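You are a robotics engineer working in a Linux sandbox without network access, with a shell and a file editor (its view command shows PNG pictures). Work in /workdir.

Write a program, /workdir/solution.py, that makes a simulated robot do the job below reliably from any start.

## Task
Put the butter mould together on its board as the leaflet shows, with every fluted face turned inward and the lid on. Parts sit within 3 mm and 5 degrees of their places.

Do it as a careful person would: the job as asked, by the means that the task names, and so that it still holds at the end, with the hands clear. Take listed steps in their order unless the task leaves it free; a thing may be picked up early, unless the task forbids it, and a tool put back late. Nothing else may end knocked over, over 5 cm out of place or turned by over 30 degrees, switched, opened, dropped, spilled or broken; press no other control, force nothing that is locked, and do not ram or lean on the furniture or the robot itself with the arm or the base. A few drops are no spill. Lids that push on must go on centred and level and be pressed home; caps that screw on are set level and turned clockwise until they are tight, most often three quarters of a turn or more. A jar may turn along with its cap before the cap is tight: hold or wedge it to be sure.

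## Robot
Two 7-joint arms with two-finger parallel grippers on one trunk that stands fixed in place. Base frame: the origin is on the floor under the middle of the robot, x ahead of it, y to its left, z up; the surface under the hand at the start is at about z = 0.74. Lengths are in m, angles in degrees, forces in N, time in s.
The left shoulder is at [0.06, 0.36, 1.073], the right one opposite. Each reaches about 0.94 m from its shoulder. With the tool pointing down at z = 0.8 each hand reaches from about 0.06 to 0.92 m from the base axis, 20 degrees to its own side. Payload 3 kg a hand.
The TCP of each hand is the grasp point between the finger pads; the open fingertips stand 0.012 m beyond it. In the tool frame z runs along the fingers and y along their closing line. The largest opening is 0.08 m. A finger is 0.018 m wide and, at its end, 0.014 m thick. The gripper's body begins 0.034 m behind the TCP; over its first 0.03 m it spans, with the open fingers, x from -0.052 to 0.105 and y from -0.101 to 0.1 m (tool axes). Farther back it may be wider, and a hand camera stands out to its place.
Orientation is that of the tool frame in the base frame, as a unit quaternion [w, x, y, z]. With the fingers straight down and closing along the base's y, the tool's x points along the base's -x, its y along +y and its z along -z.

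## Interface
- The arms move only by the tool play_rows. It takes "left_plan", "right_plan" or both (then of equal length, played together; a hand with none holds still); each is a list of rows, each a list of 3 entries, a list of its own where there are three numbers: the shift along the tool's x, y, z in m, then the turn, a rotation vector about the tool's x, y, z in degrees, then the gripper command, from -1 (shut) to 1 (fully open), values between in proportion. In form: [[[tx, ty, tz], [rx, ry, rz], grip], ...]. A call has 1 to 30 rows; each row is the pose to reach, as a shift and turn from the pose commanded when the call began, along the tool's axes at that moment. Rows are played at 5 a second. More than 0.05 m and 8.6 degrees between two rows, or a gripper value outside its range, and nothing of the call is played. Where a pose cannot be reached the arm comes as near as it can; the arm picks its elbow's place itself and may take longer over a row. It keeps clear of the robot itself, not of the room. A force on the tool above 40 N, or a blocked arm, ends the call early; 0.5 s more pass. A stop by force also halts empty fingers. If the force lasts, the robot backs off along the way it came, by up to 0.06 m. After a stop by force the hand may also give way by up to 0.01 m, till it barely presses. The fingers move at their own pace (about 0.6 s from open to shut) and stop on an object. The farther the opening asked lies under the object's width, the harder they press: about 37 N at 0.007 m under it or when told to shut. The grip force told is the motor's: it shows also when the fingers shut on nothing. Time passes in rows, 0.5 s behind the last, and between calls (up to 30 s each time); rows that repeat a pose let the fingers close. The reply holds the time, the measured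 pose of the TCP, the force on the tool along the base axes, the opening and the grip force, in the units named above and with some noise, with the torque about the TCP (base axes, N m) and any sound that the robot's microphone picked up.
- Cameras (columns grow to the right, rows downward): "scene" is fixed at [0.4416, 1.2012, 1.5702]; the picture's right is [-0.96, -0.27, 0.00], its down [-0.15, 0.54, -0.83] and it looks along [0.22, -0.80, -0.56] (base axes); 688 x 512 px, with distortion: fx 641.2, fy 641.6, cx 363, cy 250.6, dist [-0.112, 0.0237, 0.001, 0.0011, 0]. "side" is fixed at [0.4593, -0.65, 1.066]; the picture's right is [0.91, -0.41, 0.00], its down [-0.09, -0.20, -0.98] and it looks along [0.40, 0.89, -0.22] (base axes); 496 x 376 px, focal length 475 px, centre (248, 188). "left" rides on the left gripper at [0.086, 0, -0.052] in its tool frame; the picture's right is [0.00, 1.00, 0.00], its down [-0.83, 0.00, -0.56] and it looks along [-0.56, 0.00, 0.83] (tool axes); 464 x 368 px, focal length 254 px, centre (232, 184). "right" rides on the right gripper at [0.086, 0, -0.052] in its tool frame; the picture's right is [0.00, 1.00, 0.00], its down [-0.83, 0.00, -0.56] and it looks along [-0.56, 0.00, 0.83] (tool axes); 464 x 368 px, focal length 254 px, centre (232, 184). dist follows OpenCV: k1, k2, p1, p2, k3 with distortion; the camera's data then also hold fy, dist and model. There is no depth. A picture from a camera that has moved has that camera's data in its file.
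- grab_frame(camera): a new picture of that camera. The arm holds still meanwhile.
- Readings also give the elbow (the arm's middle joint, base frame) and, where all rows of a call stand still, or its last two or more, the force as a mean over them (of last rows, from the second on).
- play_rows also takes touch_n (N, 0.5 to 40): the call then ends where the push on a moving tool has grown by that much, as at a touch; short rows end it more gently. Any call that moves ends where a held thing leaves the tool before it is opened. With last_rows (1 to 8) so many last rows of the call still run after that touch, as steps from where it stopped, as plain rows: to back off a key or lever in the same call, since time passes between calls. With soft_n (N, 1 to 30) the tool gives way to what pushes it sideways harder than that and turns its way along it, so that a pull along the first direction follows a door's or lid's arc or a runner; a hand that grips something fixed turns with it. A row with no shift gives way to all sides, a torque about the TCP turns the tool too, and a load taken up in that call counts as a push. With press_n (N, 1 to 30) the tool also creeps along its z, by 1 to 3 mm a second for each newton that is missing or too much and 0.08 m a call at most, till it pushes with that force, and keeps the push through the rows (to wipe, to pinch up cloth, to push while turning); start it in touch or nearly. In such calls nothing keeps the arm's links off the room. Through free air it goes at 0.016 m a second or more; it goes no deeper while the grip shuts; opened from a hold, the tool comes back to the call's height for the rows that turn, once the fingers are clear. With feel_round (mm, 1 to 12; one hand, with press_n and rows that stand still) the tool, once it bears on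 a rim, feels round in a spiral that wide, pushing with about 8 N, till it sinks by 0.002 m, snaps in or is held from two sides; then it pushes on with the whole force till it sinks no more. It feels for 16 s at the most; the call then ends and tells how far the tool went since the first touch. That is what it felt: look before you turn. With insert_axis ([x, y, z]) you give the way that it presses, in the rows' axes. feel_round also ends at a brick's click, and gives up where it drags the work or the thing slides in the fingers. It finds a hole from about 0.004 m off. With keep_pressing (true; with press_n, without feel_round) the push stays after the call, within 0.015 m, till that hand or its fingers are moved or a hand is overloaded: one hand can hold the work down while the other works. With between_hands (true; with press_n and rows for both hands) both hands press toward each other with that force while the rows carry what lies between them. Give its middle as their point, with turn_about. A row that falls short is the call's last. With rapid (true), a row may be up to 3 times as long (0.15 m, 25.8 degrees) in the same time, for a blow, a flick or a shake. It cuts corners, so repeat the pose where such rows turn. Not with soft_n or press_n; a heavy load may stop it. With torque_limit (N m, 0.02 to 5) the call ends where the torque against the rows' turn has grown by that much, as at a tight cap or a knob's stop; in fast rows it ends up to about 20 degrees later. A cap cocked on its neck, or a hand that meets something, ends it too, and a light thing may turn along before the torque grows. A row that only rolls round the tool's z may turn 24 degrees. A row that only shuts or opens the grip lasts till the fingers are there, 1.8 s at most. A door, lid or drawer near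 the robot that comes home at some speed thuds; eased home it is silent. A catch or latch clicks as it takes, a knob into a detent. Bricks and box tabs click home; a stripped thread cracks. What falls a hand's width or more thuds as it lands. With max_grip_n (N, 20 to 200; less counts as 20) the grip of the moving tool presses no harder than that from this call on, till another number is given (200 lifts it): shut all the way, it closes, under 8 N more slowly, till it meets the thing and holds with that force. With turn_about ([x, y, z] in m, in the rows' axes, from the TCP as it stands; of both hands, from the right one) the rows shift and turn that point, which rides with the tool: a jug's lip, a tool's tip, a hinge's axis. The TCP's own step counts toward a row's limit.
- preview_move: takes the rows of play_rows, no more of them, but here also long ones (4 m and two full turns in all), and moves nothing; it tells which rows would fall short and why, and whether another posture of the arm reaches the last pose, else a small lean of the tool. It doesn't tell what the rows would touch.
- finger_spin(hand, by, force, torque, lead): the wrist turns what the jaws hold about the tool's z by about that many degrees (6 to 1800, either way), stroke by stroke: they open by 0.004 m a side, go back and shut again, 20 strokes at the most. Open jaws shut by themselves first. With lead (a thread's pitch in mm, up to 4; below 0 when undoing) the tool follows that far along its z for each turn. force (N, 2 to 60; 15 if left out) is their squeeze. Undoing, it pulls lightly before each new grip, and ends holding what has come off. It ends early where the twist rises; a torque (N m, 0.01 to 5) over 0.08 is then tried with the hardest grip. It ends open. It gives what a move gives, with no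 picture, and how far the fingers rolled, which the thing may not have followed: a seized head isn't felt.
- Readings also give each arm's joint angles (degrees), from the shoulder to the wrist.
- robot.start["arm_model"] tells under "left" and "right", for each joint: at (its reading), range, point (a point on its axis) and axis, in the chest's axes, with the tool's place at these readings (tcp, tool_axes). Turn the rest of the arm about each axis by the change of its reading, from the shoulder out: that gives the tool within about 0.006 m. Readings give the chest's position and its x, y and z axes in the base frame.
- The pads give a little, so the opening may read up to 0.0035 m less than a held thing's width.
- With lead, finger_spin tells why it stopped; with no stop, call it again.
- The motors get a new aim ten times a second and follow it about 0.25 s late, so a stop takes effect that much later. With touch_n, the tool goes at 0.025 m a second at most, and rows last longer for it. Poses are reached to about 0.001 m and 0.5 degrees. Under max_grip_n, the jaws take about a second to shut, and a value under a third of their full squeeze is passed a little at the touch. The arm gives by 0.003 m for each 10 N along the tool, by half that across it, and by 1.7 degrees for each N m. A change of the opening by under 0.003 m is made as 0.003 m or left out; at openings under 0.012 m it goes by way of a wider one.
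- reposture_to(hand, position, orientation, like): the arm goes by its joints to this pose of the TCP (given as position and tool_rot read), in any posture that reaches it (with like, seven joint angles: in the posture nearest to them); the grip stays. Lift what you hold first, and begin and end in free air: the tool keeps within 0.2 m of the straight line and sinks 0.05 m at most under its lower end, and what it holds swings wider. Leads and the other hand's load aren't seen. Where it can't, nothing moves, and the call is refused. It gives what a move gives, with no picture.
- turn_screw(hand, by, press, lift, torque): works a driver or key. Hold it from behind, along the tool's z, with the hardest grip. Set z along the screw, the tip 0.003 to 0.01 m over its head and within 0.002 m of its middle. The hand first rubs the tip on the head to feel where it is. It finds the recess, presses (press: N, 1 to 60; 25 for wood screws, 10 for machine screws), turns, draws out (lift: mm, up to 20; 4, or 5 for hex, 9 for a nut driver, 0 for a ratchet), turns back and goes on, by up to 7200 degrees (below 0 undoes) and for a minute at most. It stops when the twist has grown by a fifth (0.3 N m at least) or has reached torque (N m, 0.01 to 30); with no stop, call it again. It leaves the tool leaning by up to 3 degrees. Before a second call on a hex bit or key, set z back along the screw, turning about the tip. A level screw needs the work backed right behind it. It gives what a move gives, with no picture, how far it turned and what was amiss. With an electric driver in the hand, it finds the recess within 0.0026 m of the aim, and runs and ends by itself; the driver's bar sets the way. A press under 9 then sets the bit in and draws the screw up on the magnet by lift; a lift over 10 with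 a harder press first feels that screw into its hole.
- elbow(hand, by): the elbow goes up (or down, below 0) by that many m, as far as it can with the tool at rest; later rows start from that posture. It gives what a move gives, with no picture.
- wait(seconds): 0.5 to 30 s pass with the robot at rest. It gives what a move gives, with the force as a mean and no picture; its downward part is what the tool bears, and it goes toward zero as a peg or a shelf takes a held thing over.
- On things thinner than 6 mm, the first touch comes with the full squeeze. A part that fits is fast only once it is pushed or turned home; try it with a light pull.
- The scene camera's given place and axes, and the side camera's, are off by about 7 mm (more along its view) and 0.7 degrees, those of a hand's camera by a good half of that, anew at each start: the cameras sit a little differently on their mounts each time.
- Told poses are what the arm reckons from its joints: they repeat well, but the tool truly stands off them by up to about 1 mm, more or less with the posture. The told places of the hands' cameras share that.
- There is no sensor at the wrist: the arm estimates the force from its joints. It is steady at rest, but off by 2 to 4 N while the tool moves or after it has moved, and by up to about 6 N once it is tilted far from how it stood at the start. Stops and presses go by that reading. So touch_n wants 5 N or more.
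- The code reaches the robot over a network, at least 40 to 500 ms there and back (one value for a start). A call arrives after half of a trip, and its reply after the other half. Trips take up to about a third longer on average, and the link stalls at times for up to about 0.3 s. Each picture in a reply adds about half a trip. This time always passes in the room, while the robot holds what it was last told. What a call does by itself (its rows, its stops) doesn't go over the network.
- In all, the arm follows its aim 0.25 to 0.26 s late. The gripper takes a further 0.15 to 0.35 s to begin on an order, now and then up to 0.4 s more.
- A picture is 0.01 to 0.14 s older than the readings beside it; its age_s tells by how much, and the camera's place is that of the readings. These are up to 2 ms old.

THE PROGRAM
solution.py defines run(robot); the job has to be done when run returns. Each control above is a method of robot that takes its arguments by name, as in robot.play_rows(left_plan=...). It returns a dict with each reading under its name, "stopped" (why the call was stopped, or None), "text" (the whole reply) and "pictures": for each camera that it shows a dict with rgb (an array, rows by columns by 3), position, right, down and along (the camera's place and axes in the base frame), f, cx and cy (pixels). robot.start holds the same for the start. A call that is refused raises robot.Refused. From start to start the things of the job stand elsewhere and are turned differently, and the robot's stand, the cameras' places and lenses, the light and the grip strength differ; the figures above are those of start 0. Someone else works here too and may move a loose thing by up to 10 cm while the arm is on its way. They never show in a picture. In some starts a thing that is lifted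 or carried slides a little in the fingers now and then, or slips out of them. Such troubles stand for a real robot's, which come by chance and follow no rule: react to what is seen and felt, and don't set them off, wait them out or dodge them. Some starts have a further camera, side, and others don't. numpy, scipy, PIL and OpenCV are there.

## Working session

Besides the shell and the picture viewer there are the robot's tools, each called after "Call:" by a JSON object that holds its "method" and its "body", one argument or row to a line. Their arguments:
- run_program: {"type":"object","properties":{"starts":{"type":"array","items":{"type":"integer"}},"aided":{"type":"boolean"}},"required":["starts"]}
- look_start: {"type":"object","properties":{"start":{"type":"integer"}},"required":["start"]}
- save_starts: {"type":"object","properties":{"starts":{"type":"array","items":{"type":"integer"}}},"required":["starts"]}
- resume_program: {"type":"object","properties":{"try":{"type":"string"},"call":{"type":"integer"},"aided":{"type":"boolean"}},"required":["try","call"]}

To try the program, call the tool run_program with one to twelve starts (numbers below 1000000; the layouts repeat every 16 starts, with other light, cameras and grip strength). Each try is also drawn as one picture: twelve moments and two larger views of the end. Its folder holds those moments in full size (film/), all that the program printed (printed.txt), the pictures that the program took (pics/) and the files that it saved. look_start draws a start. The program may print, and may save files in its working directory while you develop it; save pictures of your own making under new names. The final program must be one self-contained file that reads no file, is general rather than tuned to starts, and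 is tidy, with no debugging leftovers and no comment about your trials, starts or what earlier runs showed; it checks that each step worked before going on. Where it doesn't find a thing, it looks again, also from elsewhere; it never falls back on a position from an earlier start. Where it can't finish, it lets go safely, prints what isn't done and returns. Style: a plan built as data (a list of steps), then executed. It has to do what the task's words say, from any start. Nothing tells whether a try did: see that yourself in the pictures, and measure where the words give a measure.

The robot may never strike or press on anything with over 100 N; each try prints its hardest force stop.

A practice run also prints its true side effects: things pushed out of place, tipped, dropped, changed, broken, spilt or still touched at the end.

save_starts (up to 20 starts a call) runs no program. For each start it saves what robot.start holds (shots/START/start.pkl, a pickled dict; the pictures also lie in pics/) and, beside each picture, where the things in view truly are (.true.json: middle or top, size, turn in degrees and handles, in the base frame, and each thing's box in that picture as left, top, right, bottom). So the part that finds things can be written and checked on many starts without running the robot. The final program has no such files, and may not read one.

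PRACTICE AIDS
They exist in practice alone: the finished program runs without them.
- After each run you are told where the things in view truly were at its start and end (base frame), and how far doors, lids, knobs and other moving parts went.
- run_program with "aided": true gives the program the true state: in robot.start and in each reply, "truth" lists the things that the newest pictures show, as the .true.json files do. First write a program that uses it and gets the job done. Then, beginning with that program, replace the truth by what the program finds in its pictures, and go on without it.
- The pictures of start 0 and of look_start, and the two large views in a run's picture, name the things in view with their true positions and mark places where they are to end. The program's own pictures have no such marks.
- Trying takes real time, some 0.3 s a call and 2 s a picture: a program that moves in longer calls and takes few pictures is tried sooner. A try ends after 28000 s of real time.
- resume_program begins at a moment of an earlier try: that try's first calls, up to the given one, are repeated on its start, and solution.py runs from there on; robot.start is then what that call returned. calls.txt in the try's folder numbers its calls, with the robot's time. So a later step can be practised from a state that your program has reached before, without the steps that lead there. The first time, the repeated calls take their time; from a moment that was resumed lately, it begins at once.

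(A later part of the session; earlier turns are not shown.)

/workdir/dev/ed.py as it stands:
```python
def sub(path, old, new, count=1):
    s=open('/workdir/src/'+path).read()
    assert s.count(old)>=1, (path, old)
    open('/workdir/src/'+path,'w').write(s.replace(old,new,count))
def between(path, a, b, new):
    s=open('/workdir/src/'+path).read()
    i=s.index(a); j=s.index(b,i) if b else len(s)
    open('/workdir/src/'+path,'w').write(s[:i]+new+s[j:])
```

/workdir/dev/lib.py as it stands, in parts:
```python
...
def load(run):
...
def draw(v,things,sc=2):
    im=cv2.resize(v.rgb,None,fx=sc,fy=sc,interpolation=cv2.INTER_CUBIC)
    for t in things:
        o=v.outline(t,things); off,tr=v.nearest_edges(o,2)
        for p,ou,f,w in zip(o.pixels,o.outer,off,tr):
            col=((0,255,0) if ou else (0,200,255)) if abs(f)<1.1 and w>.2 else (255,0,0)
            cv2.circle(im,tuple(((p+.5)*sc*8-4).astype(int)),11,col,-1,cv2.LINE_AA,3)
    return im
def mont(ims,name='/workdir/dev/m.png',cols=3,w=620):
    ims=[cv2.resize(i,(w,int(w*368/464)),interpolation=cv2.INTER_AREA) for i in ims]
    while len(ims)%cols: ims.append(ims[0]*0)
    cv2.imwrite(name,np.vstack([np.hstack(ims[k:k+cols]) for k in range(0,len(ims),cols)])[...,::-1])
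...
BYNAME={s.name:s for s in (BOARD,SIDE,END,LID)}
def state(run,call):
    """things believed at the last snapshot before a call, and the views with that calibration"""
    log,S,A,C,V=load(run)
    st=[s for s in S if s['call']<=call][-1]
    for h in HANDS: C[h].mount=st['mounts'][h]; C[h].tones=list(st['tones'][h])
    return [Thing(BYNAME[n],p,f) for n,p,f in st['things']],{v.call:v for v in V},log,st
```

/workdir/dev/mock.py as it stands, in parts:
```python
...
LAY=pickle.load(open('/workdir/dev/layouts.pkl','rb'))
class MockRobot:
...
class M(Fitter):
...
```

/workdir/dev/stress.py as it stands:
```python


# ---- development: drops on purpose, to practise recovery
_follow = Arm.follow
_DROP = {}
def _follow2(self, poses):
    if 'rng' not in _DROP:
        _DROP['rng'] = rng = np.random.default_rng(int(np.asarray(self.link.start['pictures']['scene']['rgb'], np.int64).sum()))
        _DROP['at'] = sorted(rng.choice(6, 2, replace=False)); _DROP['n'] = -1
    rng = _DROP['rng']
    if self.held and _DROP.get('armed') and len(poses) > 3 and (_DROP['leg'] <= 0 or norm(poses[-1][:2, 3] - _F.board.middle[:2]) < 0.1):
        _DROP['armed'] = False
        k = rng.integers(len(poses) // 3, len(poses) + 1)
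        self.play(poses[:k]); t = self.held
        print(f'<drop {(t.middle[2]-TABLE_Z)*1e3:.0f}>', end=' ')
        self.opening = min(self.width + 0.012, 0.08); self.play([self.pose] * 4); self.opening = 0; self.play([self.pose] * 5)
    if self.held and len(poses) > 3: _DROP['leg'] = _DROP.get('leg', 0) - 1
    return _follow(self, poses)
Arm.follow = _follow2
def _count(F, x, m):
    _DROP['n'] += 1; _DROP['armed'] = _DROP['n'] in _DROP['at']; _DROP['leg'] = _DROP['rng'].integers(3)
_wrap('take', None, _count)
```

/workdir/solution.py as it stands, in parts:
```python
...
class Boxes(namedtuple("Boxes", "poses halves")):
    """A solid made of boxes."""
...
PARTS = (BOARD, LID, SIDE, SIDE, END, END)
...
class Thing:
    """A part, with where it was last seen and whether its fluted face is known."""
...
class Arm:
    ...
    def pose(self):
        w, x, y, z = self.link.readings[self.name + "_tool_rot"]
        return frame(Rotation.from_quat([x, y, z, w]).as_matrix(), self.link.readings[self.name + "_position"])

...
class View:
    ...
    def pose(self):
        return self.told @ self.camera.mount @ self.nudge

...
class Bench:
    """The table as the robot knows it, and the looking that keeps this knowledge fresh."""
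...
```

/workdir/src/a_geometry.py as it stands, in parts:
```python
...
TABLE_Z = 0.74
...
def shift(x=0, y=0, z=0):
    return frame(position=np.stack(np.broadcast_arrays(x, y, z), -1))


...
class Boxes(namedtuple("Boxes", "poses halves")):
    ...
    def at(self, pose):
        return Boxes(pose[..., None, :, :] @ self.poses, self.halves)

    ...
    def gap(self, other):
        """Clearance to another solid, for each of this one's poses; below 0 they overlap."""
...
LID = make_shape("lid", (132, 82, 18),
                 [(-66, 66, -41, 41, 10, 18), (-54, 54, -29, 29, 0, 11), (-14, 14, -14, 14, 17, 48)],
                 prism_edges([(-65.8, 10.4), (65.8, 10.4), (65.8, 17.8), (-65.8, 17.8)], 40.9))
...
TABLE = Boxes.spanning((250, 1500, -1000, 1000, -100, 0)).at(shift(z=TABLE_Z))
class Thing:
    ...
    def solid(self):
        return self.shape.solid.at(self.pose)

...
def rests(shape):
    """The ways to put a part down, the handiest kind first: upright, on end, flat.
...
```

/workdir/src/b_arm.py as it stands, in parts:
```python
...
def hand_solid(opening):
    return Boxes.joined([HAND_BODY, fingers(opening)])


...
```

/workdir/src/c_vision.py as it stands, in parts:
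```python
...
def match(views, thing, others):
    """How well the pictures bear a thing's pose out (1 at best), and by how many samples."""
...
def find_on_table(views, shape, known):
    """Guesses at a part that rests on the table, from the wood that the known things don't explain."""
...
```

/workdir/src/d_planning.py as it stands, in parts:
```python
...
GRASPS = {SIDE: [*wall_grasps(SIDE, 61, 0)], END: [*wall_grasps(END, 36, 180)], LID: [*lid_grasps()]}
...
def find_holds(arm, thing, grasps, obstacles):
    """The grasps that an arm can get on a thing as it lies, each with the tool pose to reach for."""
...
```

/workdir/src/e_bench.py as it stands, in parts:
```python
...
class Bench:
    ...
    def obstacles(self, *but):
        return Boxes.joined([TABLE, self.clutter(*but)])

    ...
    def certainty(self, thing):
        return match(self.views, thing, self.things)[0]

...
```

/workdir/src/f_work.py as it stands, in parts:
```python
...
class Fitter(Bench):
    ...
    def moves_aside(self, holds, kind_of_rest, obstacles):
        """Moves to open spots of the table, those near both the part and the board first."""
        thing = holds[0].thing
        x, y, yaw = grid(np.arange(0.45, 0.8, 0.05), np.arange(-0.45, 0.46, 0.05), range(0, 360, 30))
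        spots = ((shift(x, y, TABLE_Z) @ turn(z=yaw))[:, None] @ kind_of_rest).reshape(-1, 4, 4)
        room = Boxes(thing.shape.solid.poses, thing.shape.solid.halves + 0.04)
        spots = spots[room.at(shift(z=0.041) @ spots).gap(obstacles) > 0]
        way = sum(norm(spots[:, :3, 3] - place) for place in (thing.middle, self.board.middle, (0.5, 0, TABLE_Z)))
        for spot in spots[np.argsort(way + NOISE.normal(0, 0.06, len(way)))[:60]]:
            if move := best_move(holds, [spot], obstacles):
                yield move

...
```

```bash
cd /workdir; cat > dev/mkresume2.py <<'E'
# builds solution.py with the remembered state of a recorded run at a snapshot (development only)
import pickle,sys,glob,numpy as np
log,S=pickle.load(open(f'/workdir/runs/{sys.argv[1]}/log.pkl','rb'))
s=[s for s in S if s['call']<=int(sys.argv[2])][-1]
L=lambda a:np.asarray(a).tolist()
st=dict(things=[(n,L(p),bool(f)) for n,p,f in s['things']],mounts={k:L(v) for k,v in s['mounts'].items()},tones={k:L(v) for k,v in s['tones'].items()},leaf=[L(a) for a in s['leaflet'][0]])
src=''.join(open(f).read() for f in sorted(glob.glob('/workdir/src/[a-z]_*.py')))
src+=f'''

_ST={st!r}
MOST_MOVES=12
_init=Bench.__init__
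def _i(self,robot):
    robot.start.setdefault('arm_model',{log[0][2]['arm_model']!r})
    _init(self,robot)
    names={{s.name:s for s in PARTS}}
    self.things=[Thing(names[s],np.array(p),f) for s,p,f in _ST['things']]
    self.leaflet=[Boxes(*map(np.array,_ST['leaf']))]
    for a in self.arms: a.camera.mount=np.array(_ST['mounts'][a.name]); a.camera.tones=list(_ST['tones'][a.name])
    self.busy=min(self.arms,key=lambda a:abs(a.pose[1,3]))
Bench.__init__=_i
'''+open('/workdir/dev/hook.py').read()
open('/workdir/solution.py','w').write(src); print('call',s['call']-1)
E
python3 dev/mkresume2.py 018_start67 139
```

```text
call 138
```

Call:
{"method": "resume_program", "body": {
  "try": "018_start67",
  "call": 138,
  "aided": true
}}

```text
start 67: the program ran to its end; ended at 650 s after 146 calls; force stops 0; side effects: none; picture: runs/019_start67/film.png
truly, at the start (base frame, m): mould board middle [0.73, -0.035, 0.75], turned 162.0 degrees; long mould side middle [0.707, 0.238, 0.767], turned -49.0 degrees; long mould side middle [0.786, -0.254, 0.767], turned 46.0 degrees; short mould end middle [0.88, -0.153, 0.764], turned 87.0 degrees; short mould end middle [0.794, 0.153, 0.764], turned 91.0 degrees; mould lid middle [0.921, 0.114, 0.764], turned 86.0 degrees
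truly, at the end (base frame, m): mould board middle [0.727, -0.034, 0.75], turned 162.0 degrees; long mould side middle [0.738, 0.0, 0.781], turned -18.0 degrees; long mould side middle [0.715, -0.069, 0.781], turned 162.0 degrees; short mould end middle [0.784, -0.054, 0.784], turned -108.0 degrees; short mould end middle [0.669, -0.016, 0.784], turned 72.0 degrees; mould lid middle [0.636, 0.301, 0.764], turned 148.0 degrees
[16]DRAG:lid/up~41@37 [27]DRAG:lid/up~42@34 [36]DRAG:lid/up~43@34 [45]DRAG:lid/up~43@34 [54]DRAG:lid/up~43@34 [63]DRAG:lid/up~43@34 [72]DRAG:lid/up~43@34 [81]DRAG:lid/up~43@34 [90]DRAG:lid/up~43@34 [99]DRAG:lid/up~43@34 Looking again: the lid is not where it was.
[124]DRAG:lid/up~44@35 [135]DRAG:lid/up~44@35 Not done: put the lid on.

RESULT BAD [352.  14.]
```

```bash
cd /workdir; export OMP_NUM_THREADS=1; cat > /tmp/t4.py <<'E'
exec(open('/workdir/dev/mock.py').read().split("if __name__")[0])
log,S=pickle.load(open('runs/019_start67/log.pkl','rb'))
for st in (S[1],S[-3]):
    R=MockRobot(LAY[3][0]); F=M(R); F.leaflet=[Boxes(*l) for l in st['leaflet']]; F.things=[Thing(BYNAME[n],p,f) for n,p,f in st['things']]
    t=[t for t in F.things if t.shape is LID][0]; obs=F.obstacles(t); print(t.pose,t.solid.gap(TABLE))
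    holds=[find_holds(a,t,g,obs) for a in F.arms for g in GRASPS[LID]]; print([(len(h.tools),h.costs.min(initial=99).round()) for h in holds],len(GRASPS[LID][1].tools))
    G=GRASPS[LID][1]; T=t.pose@G.tools; ok=T[:,2,2]<-.45
    print(hand_solid(.048).at(T[ok]).gap(TABLE).max(),hand_solid(.048).at(T[ok]).gap(t.solid).max())
    for kind in rests(LID): print([round(m.cost) for m in islice(F.moves_aside(holds,kind,obs),5)])
T=shift(.6,0,TABLE_Z)@rests(LID)[1][0]; print(LID.solid.at(T).gap(TABLE)); T=T@G.tools; ok=T[:,2,2]<-.45; print(hand_solid(.03).at(T[ok]).gap(TABLE).max())
E
python3 /tmp/t4.py
```

```text
[[-0.938  0.256 -0.233  0.796]
 [ 0.345  0.712 -0.611  0.135]
 [ 0.009 -0.654 -0.757  0.784]
 [ 0.     0.     0.     1.   ]] -0.0016026550155567344
[(0, np.float64(99.0)), (0, np.float64(99.0)), (0, np.float64(99.0)), (0, np.float64(99.0))] 164
0.002137510987000893 0.014999999998952792
[]
[]
[[-0.837  0.395 -0.378  0.644]
 [ 0.547  0.6   -0.584  0.315]
 [-0.003 -0.695 -0.719  0.781]
 [ 0.     0.     0.     1.   ]] -0.00329308852645643
[(0, np.float64(99.0)), (77, np.float64(3.0)), (0, np.float64(99.0)), (77, np.float64(5.0))] 164
0.005821289341579924 0.014999999997050727
[]
[]
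2.005392898737999e-05
0.014124339825334162
```

```bash
cd /workdir; export OMP_NUM_THREADS=1; python3 - <<'E'
exec(open('/workdir/dev/ed.py').read())
sub('f_work.py',"        spots = spots[room.at(shift(z=0.041) @ spots).gap(obstacles) > 0]","        off_table = shift(z=0.041 * abs(kind_of_rest[0, 2, :3]).sum())\n        spots = spots[room.at(off_table @ spots).gap(obstacles) > 0]")
E
python3 /tmp/t4.py | grep -v '^ *\[\[\|^ \['; python3 dev/mkresume2.py 018_start67 139
```

```text
[(0, np.float64(99.0)), (0, np.float64(99.0)), (0, np.float64(99.0)), (0, np.float64(99.0))] 164
0.002137510987000893 0.014999999998952792
[]
[]
[(0, np.float64(99.0)), (77, np.float64(3.0)), (0, np.float64(99.0)), (77, np.float64(5.0))] 164
0.005821289341579924 0.014999999997050727
[]
[5, 5, 4, 5, 3]
2.005392898737999e-05
0.014124339825334162
call 138
```

Call:
{"method": "resume_program", "body": {
  "try": "018_start67",
  "call": 138,
  "aided": true
}}

```text
start 67: the program ran to its end; ended at 531 s after 76 calls; force stops 0; side effects: none; picture: runs/020_start67/film.png
truly, at the start (base frame, m): mould board middle [0.73, -0.035, 0.75], turned 162.0 degrees; long mould side middle [0.707, 0.238, 0.767], turned -49.0 degrees; long mould side middle [0.786, -0.254, 0.767], turned 46.0 degrees; short mould end middle [0.88, -0.153, 0.764], turned 87.0 degrees; short mould end middle [0.794, 0.153, 0.764], turned 91.0 degrees; mould lid middle [0.921, 0.114, 0.764], turned 86.0 degrees
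truly, at the end (base frame, m): mould board middle [0.727, -0.034, 0.75], turned 162.0 degrees; long mould side middle [0.738, 0.0, 0.781], turned -18.0 degrees; long mould side middle [0.715, -0.069, 0.781], turned 162.0 degrees; short mould end middle [0.784, -0.054, 0.784], turned -108.0 degrees; short mould end middle [0.669, -0.016, 0.784], turned 72.0 degrees; mould lid middle [0.726, -0.035, 0.822], turned 161.0 degrees
[16]DRAG:lid/up~41@37 [27]L:lid/up~43@34/20 >table [55]R:lid/up~10@13/0 
RESULT OK [1.5 1. ]
```

```bash
cd /workdir; export OMP_NUM_THREADS=1; cat > /tmp/t5.py <<'E'
exec(open('/workdir/dev/lib.py').read())
things,V,log,st=state('runs/020_start67',56)
B=Bench.__new__(Bench); B.things=things; B.views=[v for c,v in V.items() if 40<c<56]; print([v.call for v in B.views])
t=[t for t in things if t.shape is LID][0]; print(t.middle,B.certainty(t),t.pose[2],t.solid.gap(TABLE),[x for x in B.views[-1].truth+B.views[0].truth if x['name']=='mould lid'][:1])
known=[o for o in things if o is not t]
for g in find_on_table(B.views,LID,known): print(g.middle,g.pose[2,:3],match(B.views,g,known))
mont([draw(v,things) for v in B.views[:6]],w=520)
E
python3 /tmp/t5.py
```

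```text
[41, 43, 46, 49, 51, 54]
[0.605 0.103 0.753] 0.972089735438212 [-0.001 -0.167  0.986  0.744] -0.0007431996172392735 [{'name': 'mould lid', 'centre': [0.603, 0.103, 0.768], 'size': [0.132, 0.082, 0.048], 'yaw': 92.0, 'tilt': 9, 'foot_top_z': [0.738, 0.799]}]
[0.605 0.103 0.749] [0. 0. 1.] (np.float64(0.6873991115540649), np.int64(389))
[0.605 0.103 0.749] [-0. -0.  1.] (np.float64(0.6844285508967304), np.int64(389))
[0.605 0.103 0.749] [ 0. -0.  1.] (np.float64(0.6870349403518637), np.int64(389))
```

View /workdir/dev/m.png

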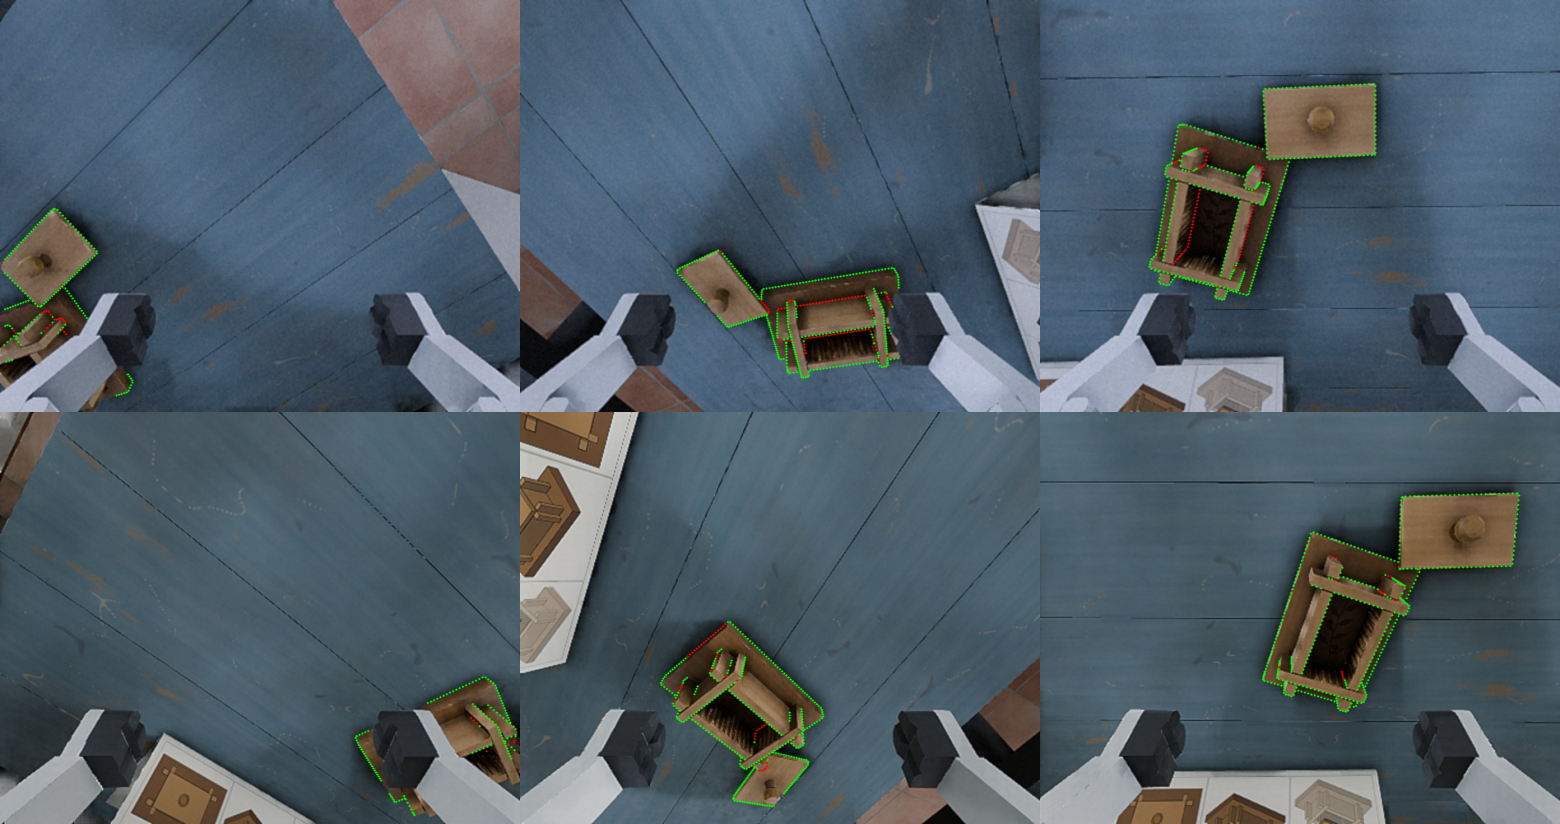

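```bash
cd /workdir; cat src/[a-z]_*.py dev/hook.py dev/stress.py > solution.py; export OMP_NUM_THREADS=1; nohup python3 dev/mock.py 333 700 1 > /tmp/m0.txt 2>&1 &
```

```text
(no output)
```

Call:
{"method": "run_program", "body": {
  "starts": [72,73,74,75,76,77,78,79,80,81,82,83],
  "aided": true
}}

```text
start 72: the program ran to its end; ended at 893 s after 322 calls; force stops 0; side effects: none; picture: runs/021_start72/film.png
truly, at the start (base frame, m): mould board middle [0.781, 0.048, 0.75], turned -76.0 degrees; long mould side middle [0.673, 0.33, 0.767], turned -74.0 degrees; long mould side middle [0.765, -0.219, 0.767], turned 110.0 degrees; short mould end middle [0.626, -0.058, 0.764], turned -85.0 degrees; short mould end middle [0.829, 0.228, 0.764], turned 11.0 degrees; mould lid middle [0.951, 0.328, 0.764], turned 153.0 degrees
truly, at the end (base frame, m): mould board middle [0.78, 0.049, 0.75], turned -75.0 degrees; long mould side middle [0.745, 0.04, 0.781], turned 105.0 degrees; long mould side middle [0.815, 0.059, 0.781], turned -75.0 degrees; short mould end middle [0.795, -0.01, 0.784], turned -165.0 degrees; short mould end middle [0.765, 0.108, 0.784], turned 15.0 degrees; mould lid middle [0.78, 0.049, 0.822], turned 105.0 degrees; seal middle [0.71, -0.88, 0.747], turned -90.0 degrees
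[17]L:long/up/0 [38]R:long/up/17 >table [54]L:long/up/2 [76]L:short/up/0 [95]R:short/up/1 <drop 56> Looking again: the short end slipped out of the right hand.
[125]R:short/up/3 <drop 76> Looking again: the short end slipped out of the right hand.
[153]DRAG:short/flat@26 Looking again: the short end is not where it was.
[179]DRAG:short/flat Looking again: the short end is not where it was.
[204]R:short/flat/34 >table [219]L:short/end/13 Looking again: the short end did not go into its seat.
[268]R:short/up/0 [290]L:lid/up/8 
RESULT OK [0.8 0. ]

start 73: the program ran to its end; ended at 3435 s after 1124 calls; force stops 0; side effects: none; picture: runs/021_start73/film.png
truly, at the start (base frame, m): mould board middle [0.682, 0.093, 0.75], turned -38.0 degrees; long mould side middle [0.656, 0.359, 0.767], turned -118.0 degrees; long mould side middle [0.694, -0.139, 0.767], turned 90.0 degrees; short mould end middle [0.924, 0.132, 0.764], turned -124.0 degrees; short mould end middle [0.765, 0.286, 0.764], turned 88.0 degrees; mould lid middle [0.905, 0.343, 0.764], turned -154.0 degrees
truly, at the end (base frame, m): mould board middle [0.569, 0.031, 0.75], turned -30.0 degrees; long mould side middle [0.656, 0.359, 0.767], turned -118.0 degrees; long mould side middle [0.551, 0.0, 0.781], turned 150.0 degrees; short mould end middle [0.924, 0.132, 0.764], turned -124.0 degrees; short mould end middle [0.765, 0.286, 0.764], turned 88.0 degrees; mould lid middle [0.905, 0.343, 0.764], turned -154.0 degrees; seal middle [0.71, -0.83, 0.747], turned -90.0 degrees
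here it was.
[341]R:long/up~18@79/35 Looking again: the fingers closed to 0 mm on the long side.
[373]R:long/up~10@67/34 Looking again: the fingers closed to 0 mm on the long side.
[404]R:long/up~11@68/34 Looking again: the long side is not where it was.
[432]R:long/up~11@68/36 Looking again: the long side is not where it was.
[456]R:long/up~11@68/35 Looking again: the fingers closed to 0 mm on the long side.
[491]R:long/up~17@65/31 Looking again: the long side is not where it was.
[518]R:long/up~17@65/36 Looking again: the long side is not where it was.
[547]R:long/up~17@65/34 Looking again: the long side is not where it was.
[573]R:long/up~17@65/35 Looking again: the fingers closed to 0 mm on the long side.
[606]R:long/up~10@51/38 Looking again: the long side is not where it was.
[631]R:long/up~11@51/37 Looking again: the fingers closed to 0 mm on the long side.
[664]R:long/up~10@52/36 Looking again: the long side is not where it was.
[693]R:long/up~11@52/39 Looking again: the long side is not where it was.
[718]R:long/up~10@52/35 Looking again: the long side is not where it was.
[745]R:long/up~10@58/38 Looking again: the long side is not where it was.
[771]R:long/up~11@58/39 Looking again: the fingers closed to 0 mm on the long side.
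[802]R:long/up~18@80/39 Looking again: the long side is not where it was.
[831]R:long/up~17@81/37 Looking again: the long side is not where it was.
[855]R:long/up~17@82/40 Looking again: the fingers closed to 0 mm on the long side.
[888]R:long/up~16@95/36 Looking again: the long side is not where it was.
[911]R:long/up~17@95/40 Looking again: the fingers closed to 0 mm on the long side.
[943]R:long/up~17@95/42 Looking again: the long side is not where it was.
[972]R:long/up~17@95/41 Looking again: the long side is not where it was.
[995]R:long/up~16@93/40 Looking again: the long side is not where it was.
[1018]R:long/up~17@93/42 Looking again: the long side is not where it was.
[1043]R:long/up~17@93/39 Looking again: the long side is not where it was.
[1067]R:long/up~17@93/43 Looking again: the long side is not where it was.
[1091]R:long/up~17@93/43 Looking again: the long side is not where it was.
[1120]R:long/up~17@92/45 Looking again: the long side is not where it was.
Not done: stand the first long side in its groove.
Not done: stand the second long side in its groove.
Not done: lap the first short end over the sides.
Not done: lap the second short end over the sides.
Not done: put the lid on.

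RESULT BAD [462.2 152. ]

start 74: the program ran to its end; ended at 556 s after 218 calls; force stops 0; side effects: none; picture: runs/021_start74/film.png
truly, at the start (base frame, m): mould board middle [0.767, 0.016, 0.75], turned -93.0 degrees; long mould side middle [0.671, 0.281, 0.767], turned -71.0 degrees; long mould side middle [0.835, -0.212, 0.767], turned 97.0 degrees; short mould end middle [0.783, -0.194, 0.764], turned 102.0 degrees; short mould end middle [0.606, -0.007, 0.764], turned -85.0 degrees; mould lid middle [0.801, 0.207, 0.764], turned -87.0 degrees
truly, at the end (base frame, m): mould board middle [0.764, 0.018, 0.75], turned -94.0 degrees; long mould side middle [0.729, 0.021, 0.781], turned 86.0 degrees; long mould side middle [0.801, 0.016, 0.781], turned -94.0 degrees; short mould end middle [0.761, -0.042, 0.784], turned 176.0 degrees; short mould end middle [0.769, 0.079, 0.784], turned -4.0 degrees; mould lid middle [0.764, 0.019, 0.822], turned -94.0 degrees; seal middle [0.71, -0.88, 0.747], turned -90.0 degrees
[17]L:long/up/0 [38]R:long/up/11 [56]R:short/up/0 [76]L:short/up/0 <drop 115> Looking again: the short end slipped out of the left hand.
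[104]L:short/flat/29 >table Looking again: the short end slipped out of the left hand.
[131]L:short/flat/28 >table Looking again: the short end slipped out of the left hand.
[158]L:short/flat/27 >table (slid 8mm 0deg) [173]R:short/end/7 [197]L:lid/up/0 
RESULT OK [1.5 0. ]

start 75: the program ran to its end; ended at 506 s after 201 calls; force stops 0; side effects: none; picture: runs/021_start75/film.png
truly, at the start (base frame, m): mould board middle [0.657, 0.071, 0.75], turned -33.0 degrees; long mould side middle [0.631, 0.309, 0.767], turned -91.0 degrees; long mould side middle [0.819, -0.244, 0.767], turned 62.0 degrees; short mould end middle [0.658, -0.193, 0.764], turned -94.0 degrees; short mould end middle [0.707, 0.321, 0.764], turned 117.0 degrees; mould lid middle [0.936, 0.233, 0.764], turned 164.0 degrees
truly, at the end (base frame, m): mould board middle [0.653, 0.071, 0.75], turned -33.0 degrees; long mould side middle [0.673, 0.101, 0.781], turned -33.0 degrees; long mould side middle [0.634, 0.041, 0.781], turned 147.0 degrees; short mould end middle [0.705, 0.038, 0.784], turned -122.0 degrees; short mould end middle [0.602, 0.104, 0.784], turned 58.0 degrees; mould lid middle [0.653, 0.071, 0.822], turned 147.0 degrees; seal middle [0.71, -0.88, 0.747], turned -90.0 degrees
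[17]L:long/up/0 [35]R:long/up/0 [52]L:short/up/0 <drop 46> Looking again: play_rows was refused: row 1 steps farther than a row can; nothing moved.
[83]R:long/flat@26/31 >table Looking again: the long side is not seen in the fingers.
[113]L:long/end/6 [132]R:short/up/0 [152]L:short/up/1 [173]L:lid/up/10 
RESULT OK [0.9 1. ]

start 76: the program ran to its end; ended at 320 s after 134 calls; force stops 0; side effects: none; picture: runs/021_start76/film.png
truly, at the start (base frame, m): mould board middle [0.807, -0.06, 0.75], turned -52.0 degrees; long mould side middle [0.627, 0.207, 0.767], turned -82.0 degrees; long mould side middle [0.8, -0.285, 0.767], turned 118.0 degrees; short mould end middle [0.561, -0.036, 0.764], turned -149.0 degrees; short mould end middle [0.715, 0.254, 0.764], turned -79.0 degrees; mould lid middle [0.924, 0.246, 0.764], turned 118.0 degrees
truly, at the end (base frame, m): mould board middle [0.804, -0.06, 0.75], turned -52.0 degrees; long mould side middle [0.833, -0.038, 0.781], turned -52.0 degrees; long mould side middle [0.776, -0.082, 0.781], turned 128.0 degrees; short mould end middle [0.767, -0.012, 0.784], turned 38.0 degrees; short mould end middle [0.843, -0.108, 0.784], turned -142.0 degrees; mould lid middle [0.805, -0.061, 0.822], turned 128.0 degrees
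[17]R:long/up/0 [34]L:long/up/7 <drop 43> (slid 16mm 0deg) [55]R:short/up/0 [76]L:short/up/16 >table [89]R:short/up/1 [110]L:lid/up/4 
RESULT OK [1.4 0. ]

start 77: the program ran to its end; ended at 771 s after 286 calls; force stops 0; side effects: none; picture: runs/021_start77/film.png
truly, at the start (base frame, m): mould board middle [0.587, -0.113, 0.75], turned 76.0 degrees; long mould side middle [0.603, 0.262, 0.767], turned -74.0 degrees; long mould side middle [0.811, -0.224, 0.767], turned 45.0 degrees; short mould end middle [0.768, -0.065, 0.764], turned -18.0 degrees; short mould end middle [0.624, 0.102, 0.764], turned -77.0 degrees; mould lid middle [0.806, 0.322, 0.764], turned -166.0 degrees
truly, at the end (base frame, m): mould board middle [0.587, -0.114, 0.75], turned 75.0 degrees; long mould side middle [0.622, -0.123, 0.781], turned -104.0 degrees; long mould side middle [0.552, -0.105, 0.781], turned 76.0 degrees; short mould end middle [0.602, -0.054, 0.784], turned -14.0 degrees; short mould end middle [0.572, -0.173, 0.784], turned 166.0 degrees; mould lid middle [0.587, -0.113, 0.822], turned 76.0 degrees; seal middle [0.71, -0.88, 0.747], turned -90.0 degrees
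[17]L:long/up/0 <drop 93> Looking again: the long side slipped out of the left hand.
[46]R:long/up~13@44/0 [61]R:long/up/0 Looking again: the long side slipped out of the right hand.
[85]DRAG:long/flat [97]R:long/flat/25 >table [116]R:long/end/4 <drop 106> Looking again: the long side slipped out of the right hand.
[143]R:long/flat/25 Looking again: the long side slipped out of the right hand.
[169]L:long/flat/25 >table [184]R:long/end/4 [203]R:short/up/0 [222]L:short/up/0 [242]L:lid/up/0 Looking again: the lid is not where it was.
[264]L:lid/up/0 
RESULT OK [1.3 1. ]

start 78: the program ran to its end; ended at 375 s after 138 calls; force stops 0; side effects: none; picture: runs/021_start78/film.png
truly, at the start (base frame, m): mould board middle [0.603, 0.038, 0.75], turned -55.0 degrees; long mould side middle [0.734, 0.293, 0.767], turned -61.0 degrees; long mould side middle [0.699, -0.214, 0.767], turned 75.0 degrees; short mould end middle [0.88, -0.101, 0.764], turned -63.0 degrees; short mould end middle [0.829, 0.203, 0.764], turned 119.0 degrees; mould lid middle [0.855, 0.348, 0.764], turned 95.0 degrees
truly, at the end (base frame, m): mould board middle [0.602, 0.038, 0.75], turned -55.0 degrees; long mould side middle [0.632, 0.058, 0.781], turned -55.0 degrees; long mould side middle [0.573, 0.017, 0.781], turned 125.0 degrees; short mould end middle [0.637, -0.012, 0.784], turned -145.0 degrees; short mould end middle [0.568, 0.087, 0.784], turned 35.0 degrees; mould lid middle [0.603, 0.038, 0.822], turned 125.0 degrees; seal middle [0.71, -0.88, 0.747], turned -90.0 degrees
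[17]L:long/up/0 [34]R:long/up/0 [51]L:short/up/1 [71]R:short/up/7 [90]L:lid/up/1 <drop 99> Looking again: the lid slipped out of the left hand.
[120]L:lid/up@77/0 
RESULT OK [1.4 0. ]

start 79: the program ran to its end; ended at 911 s after 347 calls; force stops 0; side effects: none; picture: runs/021_start79/film.png
truly, at the start (base frame, m): mould board middle [0.656, -0.027, 0.75], turned -11.0 degrees; long mould side middle [0.714, 0.169, 0.767], turned -94.0 degrees; long mould side middle [0.759, -0.283, 0.767], turned 96.0 degrees; short mould end middle [0.892, -0.185, 0.764], turned 128.0 degrees; short mould end middle [0.588, 0.194, 0.764], turned 166.0 degrees; mould lid middle [0.817, 0.299, 0.764], turned 53.0 degrees
truly, at the end (base frame, m): mould board middle [0.651, -0.028, 0.75], turned -11.0 degrees; long mould side middle [0.644, -0.064, 0.781], turned 169.0 degrees; long mould side middle [0.658, 0.007, 0.781], turned -11.0 degrees; short mould end middle [0.711, -0.04, 0.784], turned -101.0 degrees; short mould end middle [0.591, -0.017, 0.784], turned 79.0 degrees; mould lid middle [0.651, -0.029, 0.822], turned 169.0 degrees
[17]R:long/up/0 [34]L:long/up/0 <drop 113> Looking again: the long side slipped out of the left hand.
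[69]L:long/flat@38/24 >table [90]L:long/flat@27/26 >table Looking again: the long side slipped out of the left hand.
[116]R:long/flat@26/25 >table [128]R:long/end/3 Looking again: the right hand stopped in row 4 (right hand): the arm was blocked (forearm on something outside); the commanded pose is now the measured one.
[163]L:long/up/0 [179]R:long/flat/45 >table [198]R:long/flat/24 >table [212]R:long/end/4 [229]R:short/up/0 [250]R:short/up/6 [271]L:lid/up/0 Looking again: the lid slipped out of the left hand.
[296]L:lid/up/0 Looking again: the lid slipped out of the left hand.
[321]L:lid/up/0 
RESULT OK [1. 0.]

start 80: the program ran to its end; ended at 1035 s after 492 calls; force stops 0; side effects: none; picture: runs/021_start80/film.png
truly, at the start (base frame, m): mould board middle [0.73, 0.197, 0.75], turned -179.0 degrees; long mould side middle [0.674, 0.385, 0.767], turned -95.0 degrees; long mould side middle [0.768, -0.098, 0.767], turned 47.0 degrees; short mould end middle [0.897, 0.047, 0.764], turned -149.0 degrees; short mould end middle [0.74, 0.055, 0.764], turned -130.0 degrees; mould lid middle [0.804, 0.472, 0.764], turned -99.0 degrees
truly, at the end (base frame, m): mould board middle [0.728, 0.199, 0.75], turned -179.0 degrees; long mould side middle [0.729, 0.163, 0.781], turned -179.0 degrees; long mould side middle [0.727, 0.235, 0.781], turned 0.0 degrees; short mould end middle [0.512, 0.005, 0.746], turned -85.0 degrees; short mould end middle [0.764, 0.034, 0.746], turned -136.0 degrees; mould lid middle [0.804, 0.472, 0.764], turned -99.0 degrees; seal middle [0.71, -0.78, 0.747], turned -90.0 degrees
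[17]L:long/up/0 <drop 63> Looking again: play_rows was refused: row 1 steps farther than a row can; nothing moved.
[52]L:long/up/0 <drop 93> Looking again: the long side slipped out of the left hand.
[82]R:long/flat~6@25/23 >table [96]R:long/end/4 [116]L:long/up/4 [135]L:short/up/14 Looking again: the short end slipped out of the left hand.
[162]L:short/up/7 Looking again: the short end slipped out of the left hand.
[190]DRAG:short/flat~21@14 [200]DRAG:short/flat~18@8 [209]DRAG:short/flat~18@8 [218]DRAG:short/flat~17@8 [227]DRAG:short/flat~17@8 [236]DRAG:short/flat~16@8 [245]DRAG:short/flat~16@8 [254]DRAG:short/flat~15@8 [263]DRAG:short/flat~15@8 [272]DRAG:short/flat~15@8 [281]DRAG:short/flat~15@8 [292]DRAG:short/flat~15@8 [301]DRAG:short/flat~13@3 [310]DRAG:short/flat~13@3 [319]DRAG:short/flat~13@3 [328]DRAG:short/flat~12@3 [337]DRAG:short/flat~12@3 [346]DRAG:short/flat~12@3 [355]DRAG:short/flat~12@3 [364]DRAG:short/flat~12@3 [373]DRAG:short/flat~12@3 [382]DRAG:short/flat~11@3 [391]DRAG:short/flat~11@3 [400]DRAG:short/flat~11@3 [408]DRAG:short/flat~11@3 [417]DRAG:short/flat~11@3 [426]DRAG:short/flat~10@3 [434]DRAG:short/flat~10@3 [442]DRAG:short/flat~10@3 [451]DRAG:short/flat~10@3 [460]DRAG:short/flat~10@3 [469]DRAG:short/flat~10@3 [478]DRAG:short/flat~10@3 Not done: lap the first short end over the sides.
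Not done: lap the second short end over the sides.
Not done: put the lid on.

RESULT BAD [289.3 176. ]

start 81: the program ran to its end; ended at 810 s after 318 calls; force stops 0; side effects: none; picture: runs/021_start81/film.png
truly, at the start (base frame, m): mould board middle [0.791, -0.039, 0.75], turned 70.0 degrees; long mould side middle [0.769, 0.241, 0.767], turned -85.0 degrees; long mould side middle [0.84, -0.327, 0.767], turned 87.0 degrees; short mould end middle [0.76, -0.341, 0.764], turned -37.0 degrees; short mould end middle [0.607, 0.076, 0.764], turned 144.0 degrees; mould lid middle [0.864, 0.251, 0.764], turned 107.0 degrees
truly, at the end (base frame, m): mould board middle [0.736, -0.097, 0.75], turned 75.0 degrees; long mould side middle [0.702, -0.088, 0.781], turned 75.0 degrees; long mould side middle [0.771, -0.106, 0.781], turned -105.0 degrees; short mould end middle [0.753, -0.038, 0.784], turned -15.0 degrees; short mould end middle [0.721, -0.156, 0.784], turned 165.0 degrees; mould lid middle [0.737, -0.096, 0.822], turned 75.0 degrees
[17]R:long/up/0 [33]L:long/up/17 >table [49]R:long/up/2 <drop 66> Looking again: play_rows was refused: row 1 steps farther than a row can; nothing moved.
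[83]DRAG:long/flat~34@20 Looking again: the long side is not where it was.
[112]L:long/up/1 (slid 25mm 0deg) Looking again: the long side slipped out of the left hand.
[140]R:long/up~13@44/1 <drop 65> Looking again: play_rows was refused: row 1 steps farther than a row can; nothing moved.
[169]L:long/up~9@39/0 [184]L:long/flat/25 >table Looking again: the long side slipped out of the left hand.
[210]L:long/flat/25 >table [225]R:long/end/4 (slid 14mm 0deg) (slid 8mm 0deg) (slid 7mm 0deg) [254]R:short/up/0 [272]R:short/up/0 [291]L:lid/up/1 
RESULT OK [1.4 0. ]

start 82: the program ran to its end; ended at 606 s after 219 calls; force stops 0; side effects: none; picture: runs/021_start82/film.png
truly, at the start (base frame, m): mould board middle [0.775, 0.024, 0.75], turned 167.0 degrees; long mould side middle [0.845, 0.296, 0.767], turned -72.0 degrees; long mould side middle [0.843, -0.268, 0.767], turned 80.0 degrees; short mould end middle [0.667, -0.188, 0.764], turned 100.0 degrees; short mould end middle [0.549, 0.129, 0.764], turned 113.0 degrees; mould lid middle [0.948, 0.266, 0.764], turned 88.0 degrees
truly, at the end (base frame, m): mould board middle [0.754, 0.019, 0.75], turned 167.0 degrees; long mould side middle [0.762, 0.055, 0.781], turned -13.0 degrees; long mould side middle [0.746, -0.015, 0.781], turned 167.0 degrees; short mould end middle [0.813, 0.006, 0.784], turned -103.0 degrees; short mould end middle [0.695, 0.034, 0.784], turned 77.0 degrees; mould lid middle [0.754, 0.019, 0.822], turned -13.0 degrees
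[17]DRAG:board/up [28]L:long/up/1 (slid 17mm 0deg) <drop 66> Looking again: the long side slipped out of the left hand.
[57]L:long/up~11@42/0 [74]R:long/up/1 <drop 72> Looking again: the long side slipped out of the right hand.
[104]DRAG:long/flat [114]R:long/flat/25 >table [131]R:long/end/4 [149]R:short/up/0 [169]R:short/up/5 [191]L:lid/up/8 
RESULT OK [1.4 0. ]

start 83: the program ran to its end; ended at 423 s after 179 calls; force stops 0; side effects: none; picture: runs/021_start83/film.png
truly, at the start (base frame, m): mould board middle [0.73, -0.035, 0.75], turned 162.0 degrees; long mould side middle [0.707, 0.238, 0.767], turned -49.0 degrees; long mould side middle [0.786, -0.254, 0.767], turned 46.0 degrees; short mould end middle [0.88, -0.153, 0.764], turned 87.0 degrees; short mould end middle [0.794, 0.153, 0.764], turned 91.0 degrees; mould lid middle [0.921, 0.114, 0.764], turned 86.0 degrees
truly, at the end (base frame, m): mould board middle [0.729, -0.037, 0.75], turned 162.0 degrees; long mould side middle [0.74, -0.003, 0.781], turned -18.0 degrees; long mould side middle [0.718, -0.071, 0.781], turned 162.0 degrees; short mould end middle [0.787, -0.056, 0.784], turned -108.0 degrees; short mould end middle [0.671, -0.018, 0.784], turned 72.0 degrees; mould lid middle [0.73, -0.037, 0.822], turned 161.0 degrees
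[17]R:long/up/0 [34]L:long/up/0 [53]L:short/up/0 [72]R:short/up/8 [93]L:lid/up/9 <drop 126> Looking again: the lid slipped out of the left hand.
[124]L:lid/up~7@13/1 <drop 55> Looking again: the lid slipped out of the left hand.
[153]L:lid/up~6@13/3 
RESULT OK [1. 1.]
```

```bash
cd /workdir; ls; ls src dev runs | head -120; pgrep -af mock.py; cat /tmp/m0.txt | tail -20; wc -l src/*.py
```

```text
dev
pics
runs
shots
solution.py
src
start0
dev:
build.sh
c0.png
c1.png
c2.png
calls.py
dd.py
dropdata.py
ed.py
exp1.py
exp2.py
exp3.py
exp4.py
gather.py
hook.py
hv0.png
hv1.png
layouts.pkl
leaf.png
lib.py
m.png
m7.npy
meas.py
meas2.py
mini.py
mkresume.py
mkresume2.py
mock.py
mont.py
ov0.png
ov1.png
ov2.png
ov3.png
overview.py
pics.py
r.png
replay.py
rp.py
stray.py
stress.py
t5.py
t_arm.py
t_find.py
t_find2.py
t_flute.py
t_held.py
t_held2.py
t_held3.py
t_held4.py
t_held5.py
t_held6.py
t_held7.py
t_leaf.py
t_lid.py
t_plan.py
t_rec.py
t_tone.py
x.py

runs:
002_start12
003_start7
004_start7
005_start7
006_start7
007_start0
007_start1
007_start2
007_start3
008_start10
008_start11
008_start12
008_start13
008_start14
008_start15
008_start4
008_start5
008_start6
008_start7
008_start8
008_start9
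009_start11
009_start13
010_start11
011_start0
011_start1
011_start2
011_start3
011_start4
011_start5
011_start6
011_start7
012_start16
012_start17
012_start18
012_start19
012_start20
012_start21
012_start22
012_start23
012_start24
012_start25
012_start26
012_start27
013_start17
014_start22
015_start28
015_start29
015_start30
015_start31
015_start32
015_start33
015_start34
015_start35
015_start36
015_start37
015_start38
015_start39
016_start28
016_start40
done
  294 src/a_geometry.py
  185 src/b_arm.py
  389 src/c_vision.py
  190 src/d_planning.py
  194 src/e_bench.py
  277 src/f_work.py
 1529 total
```

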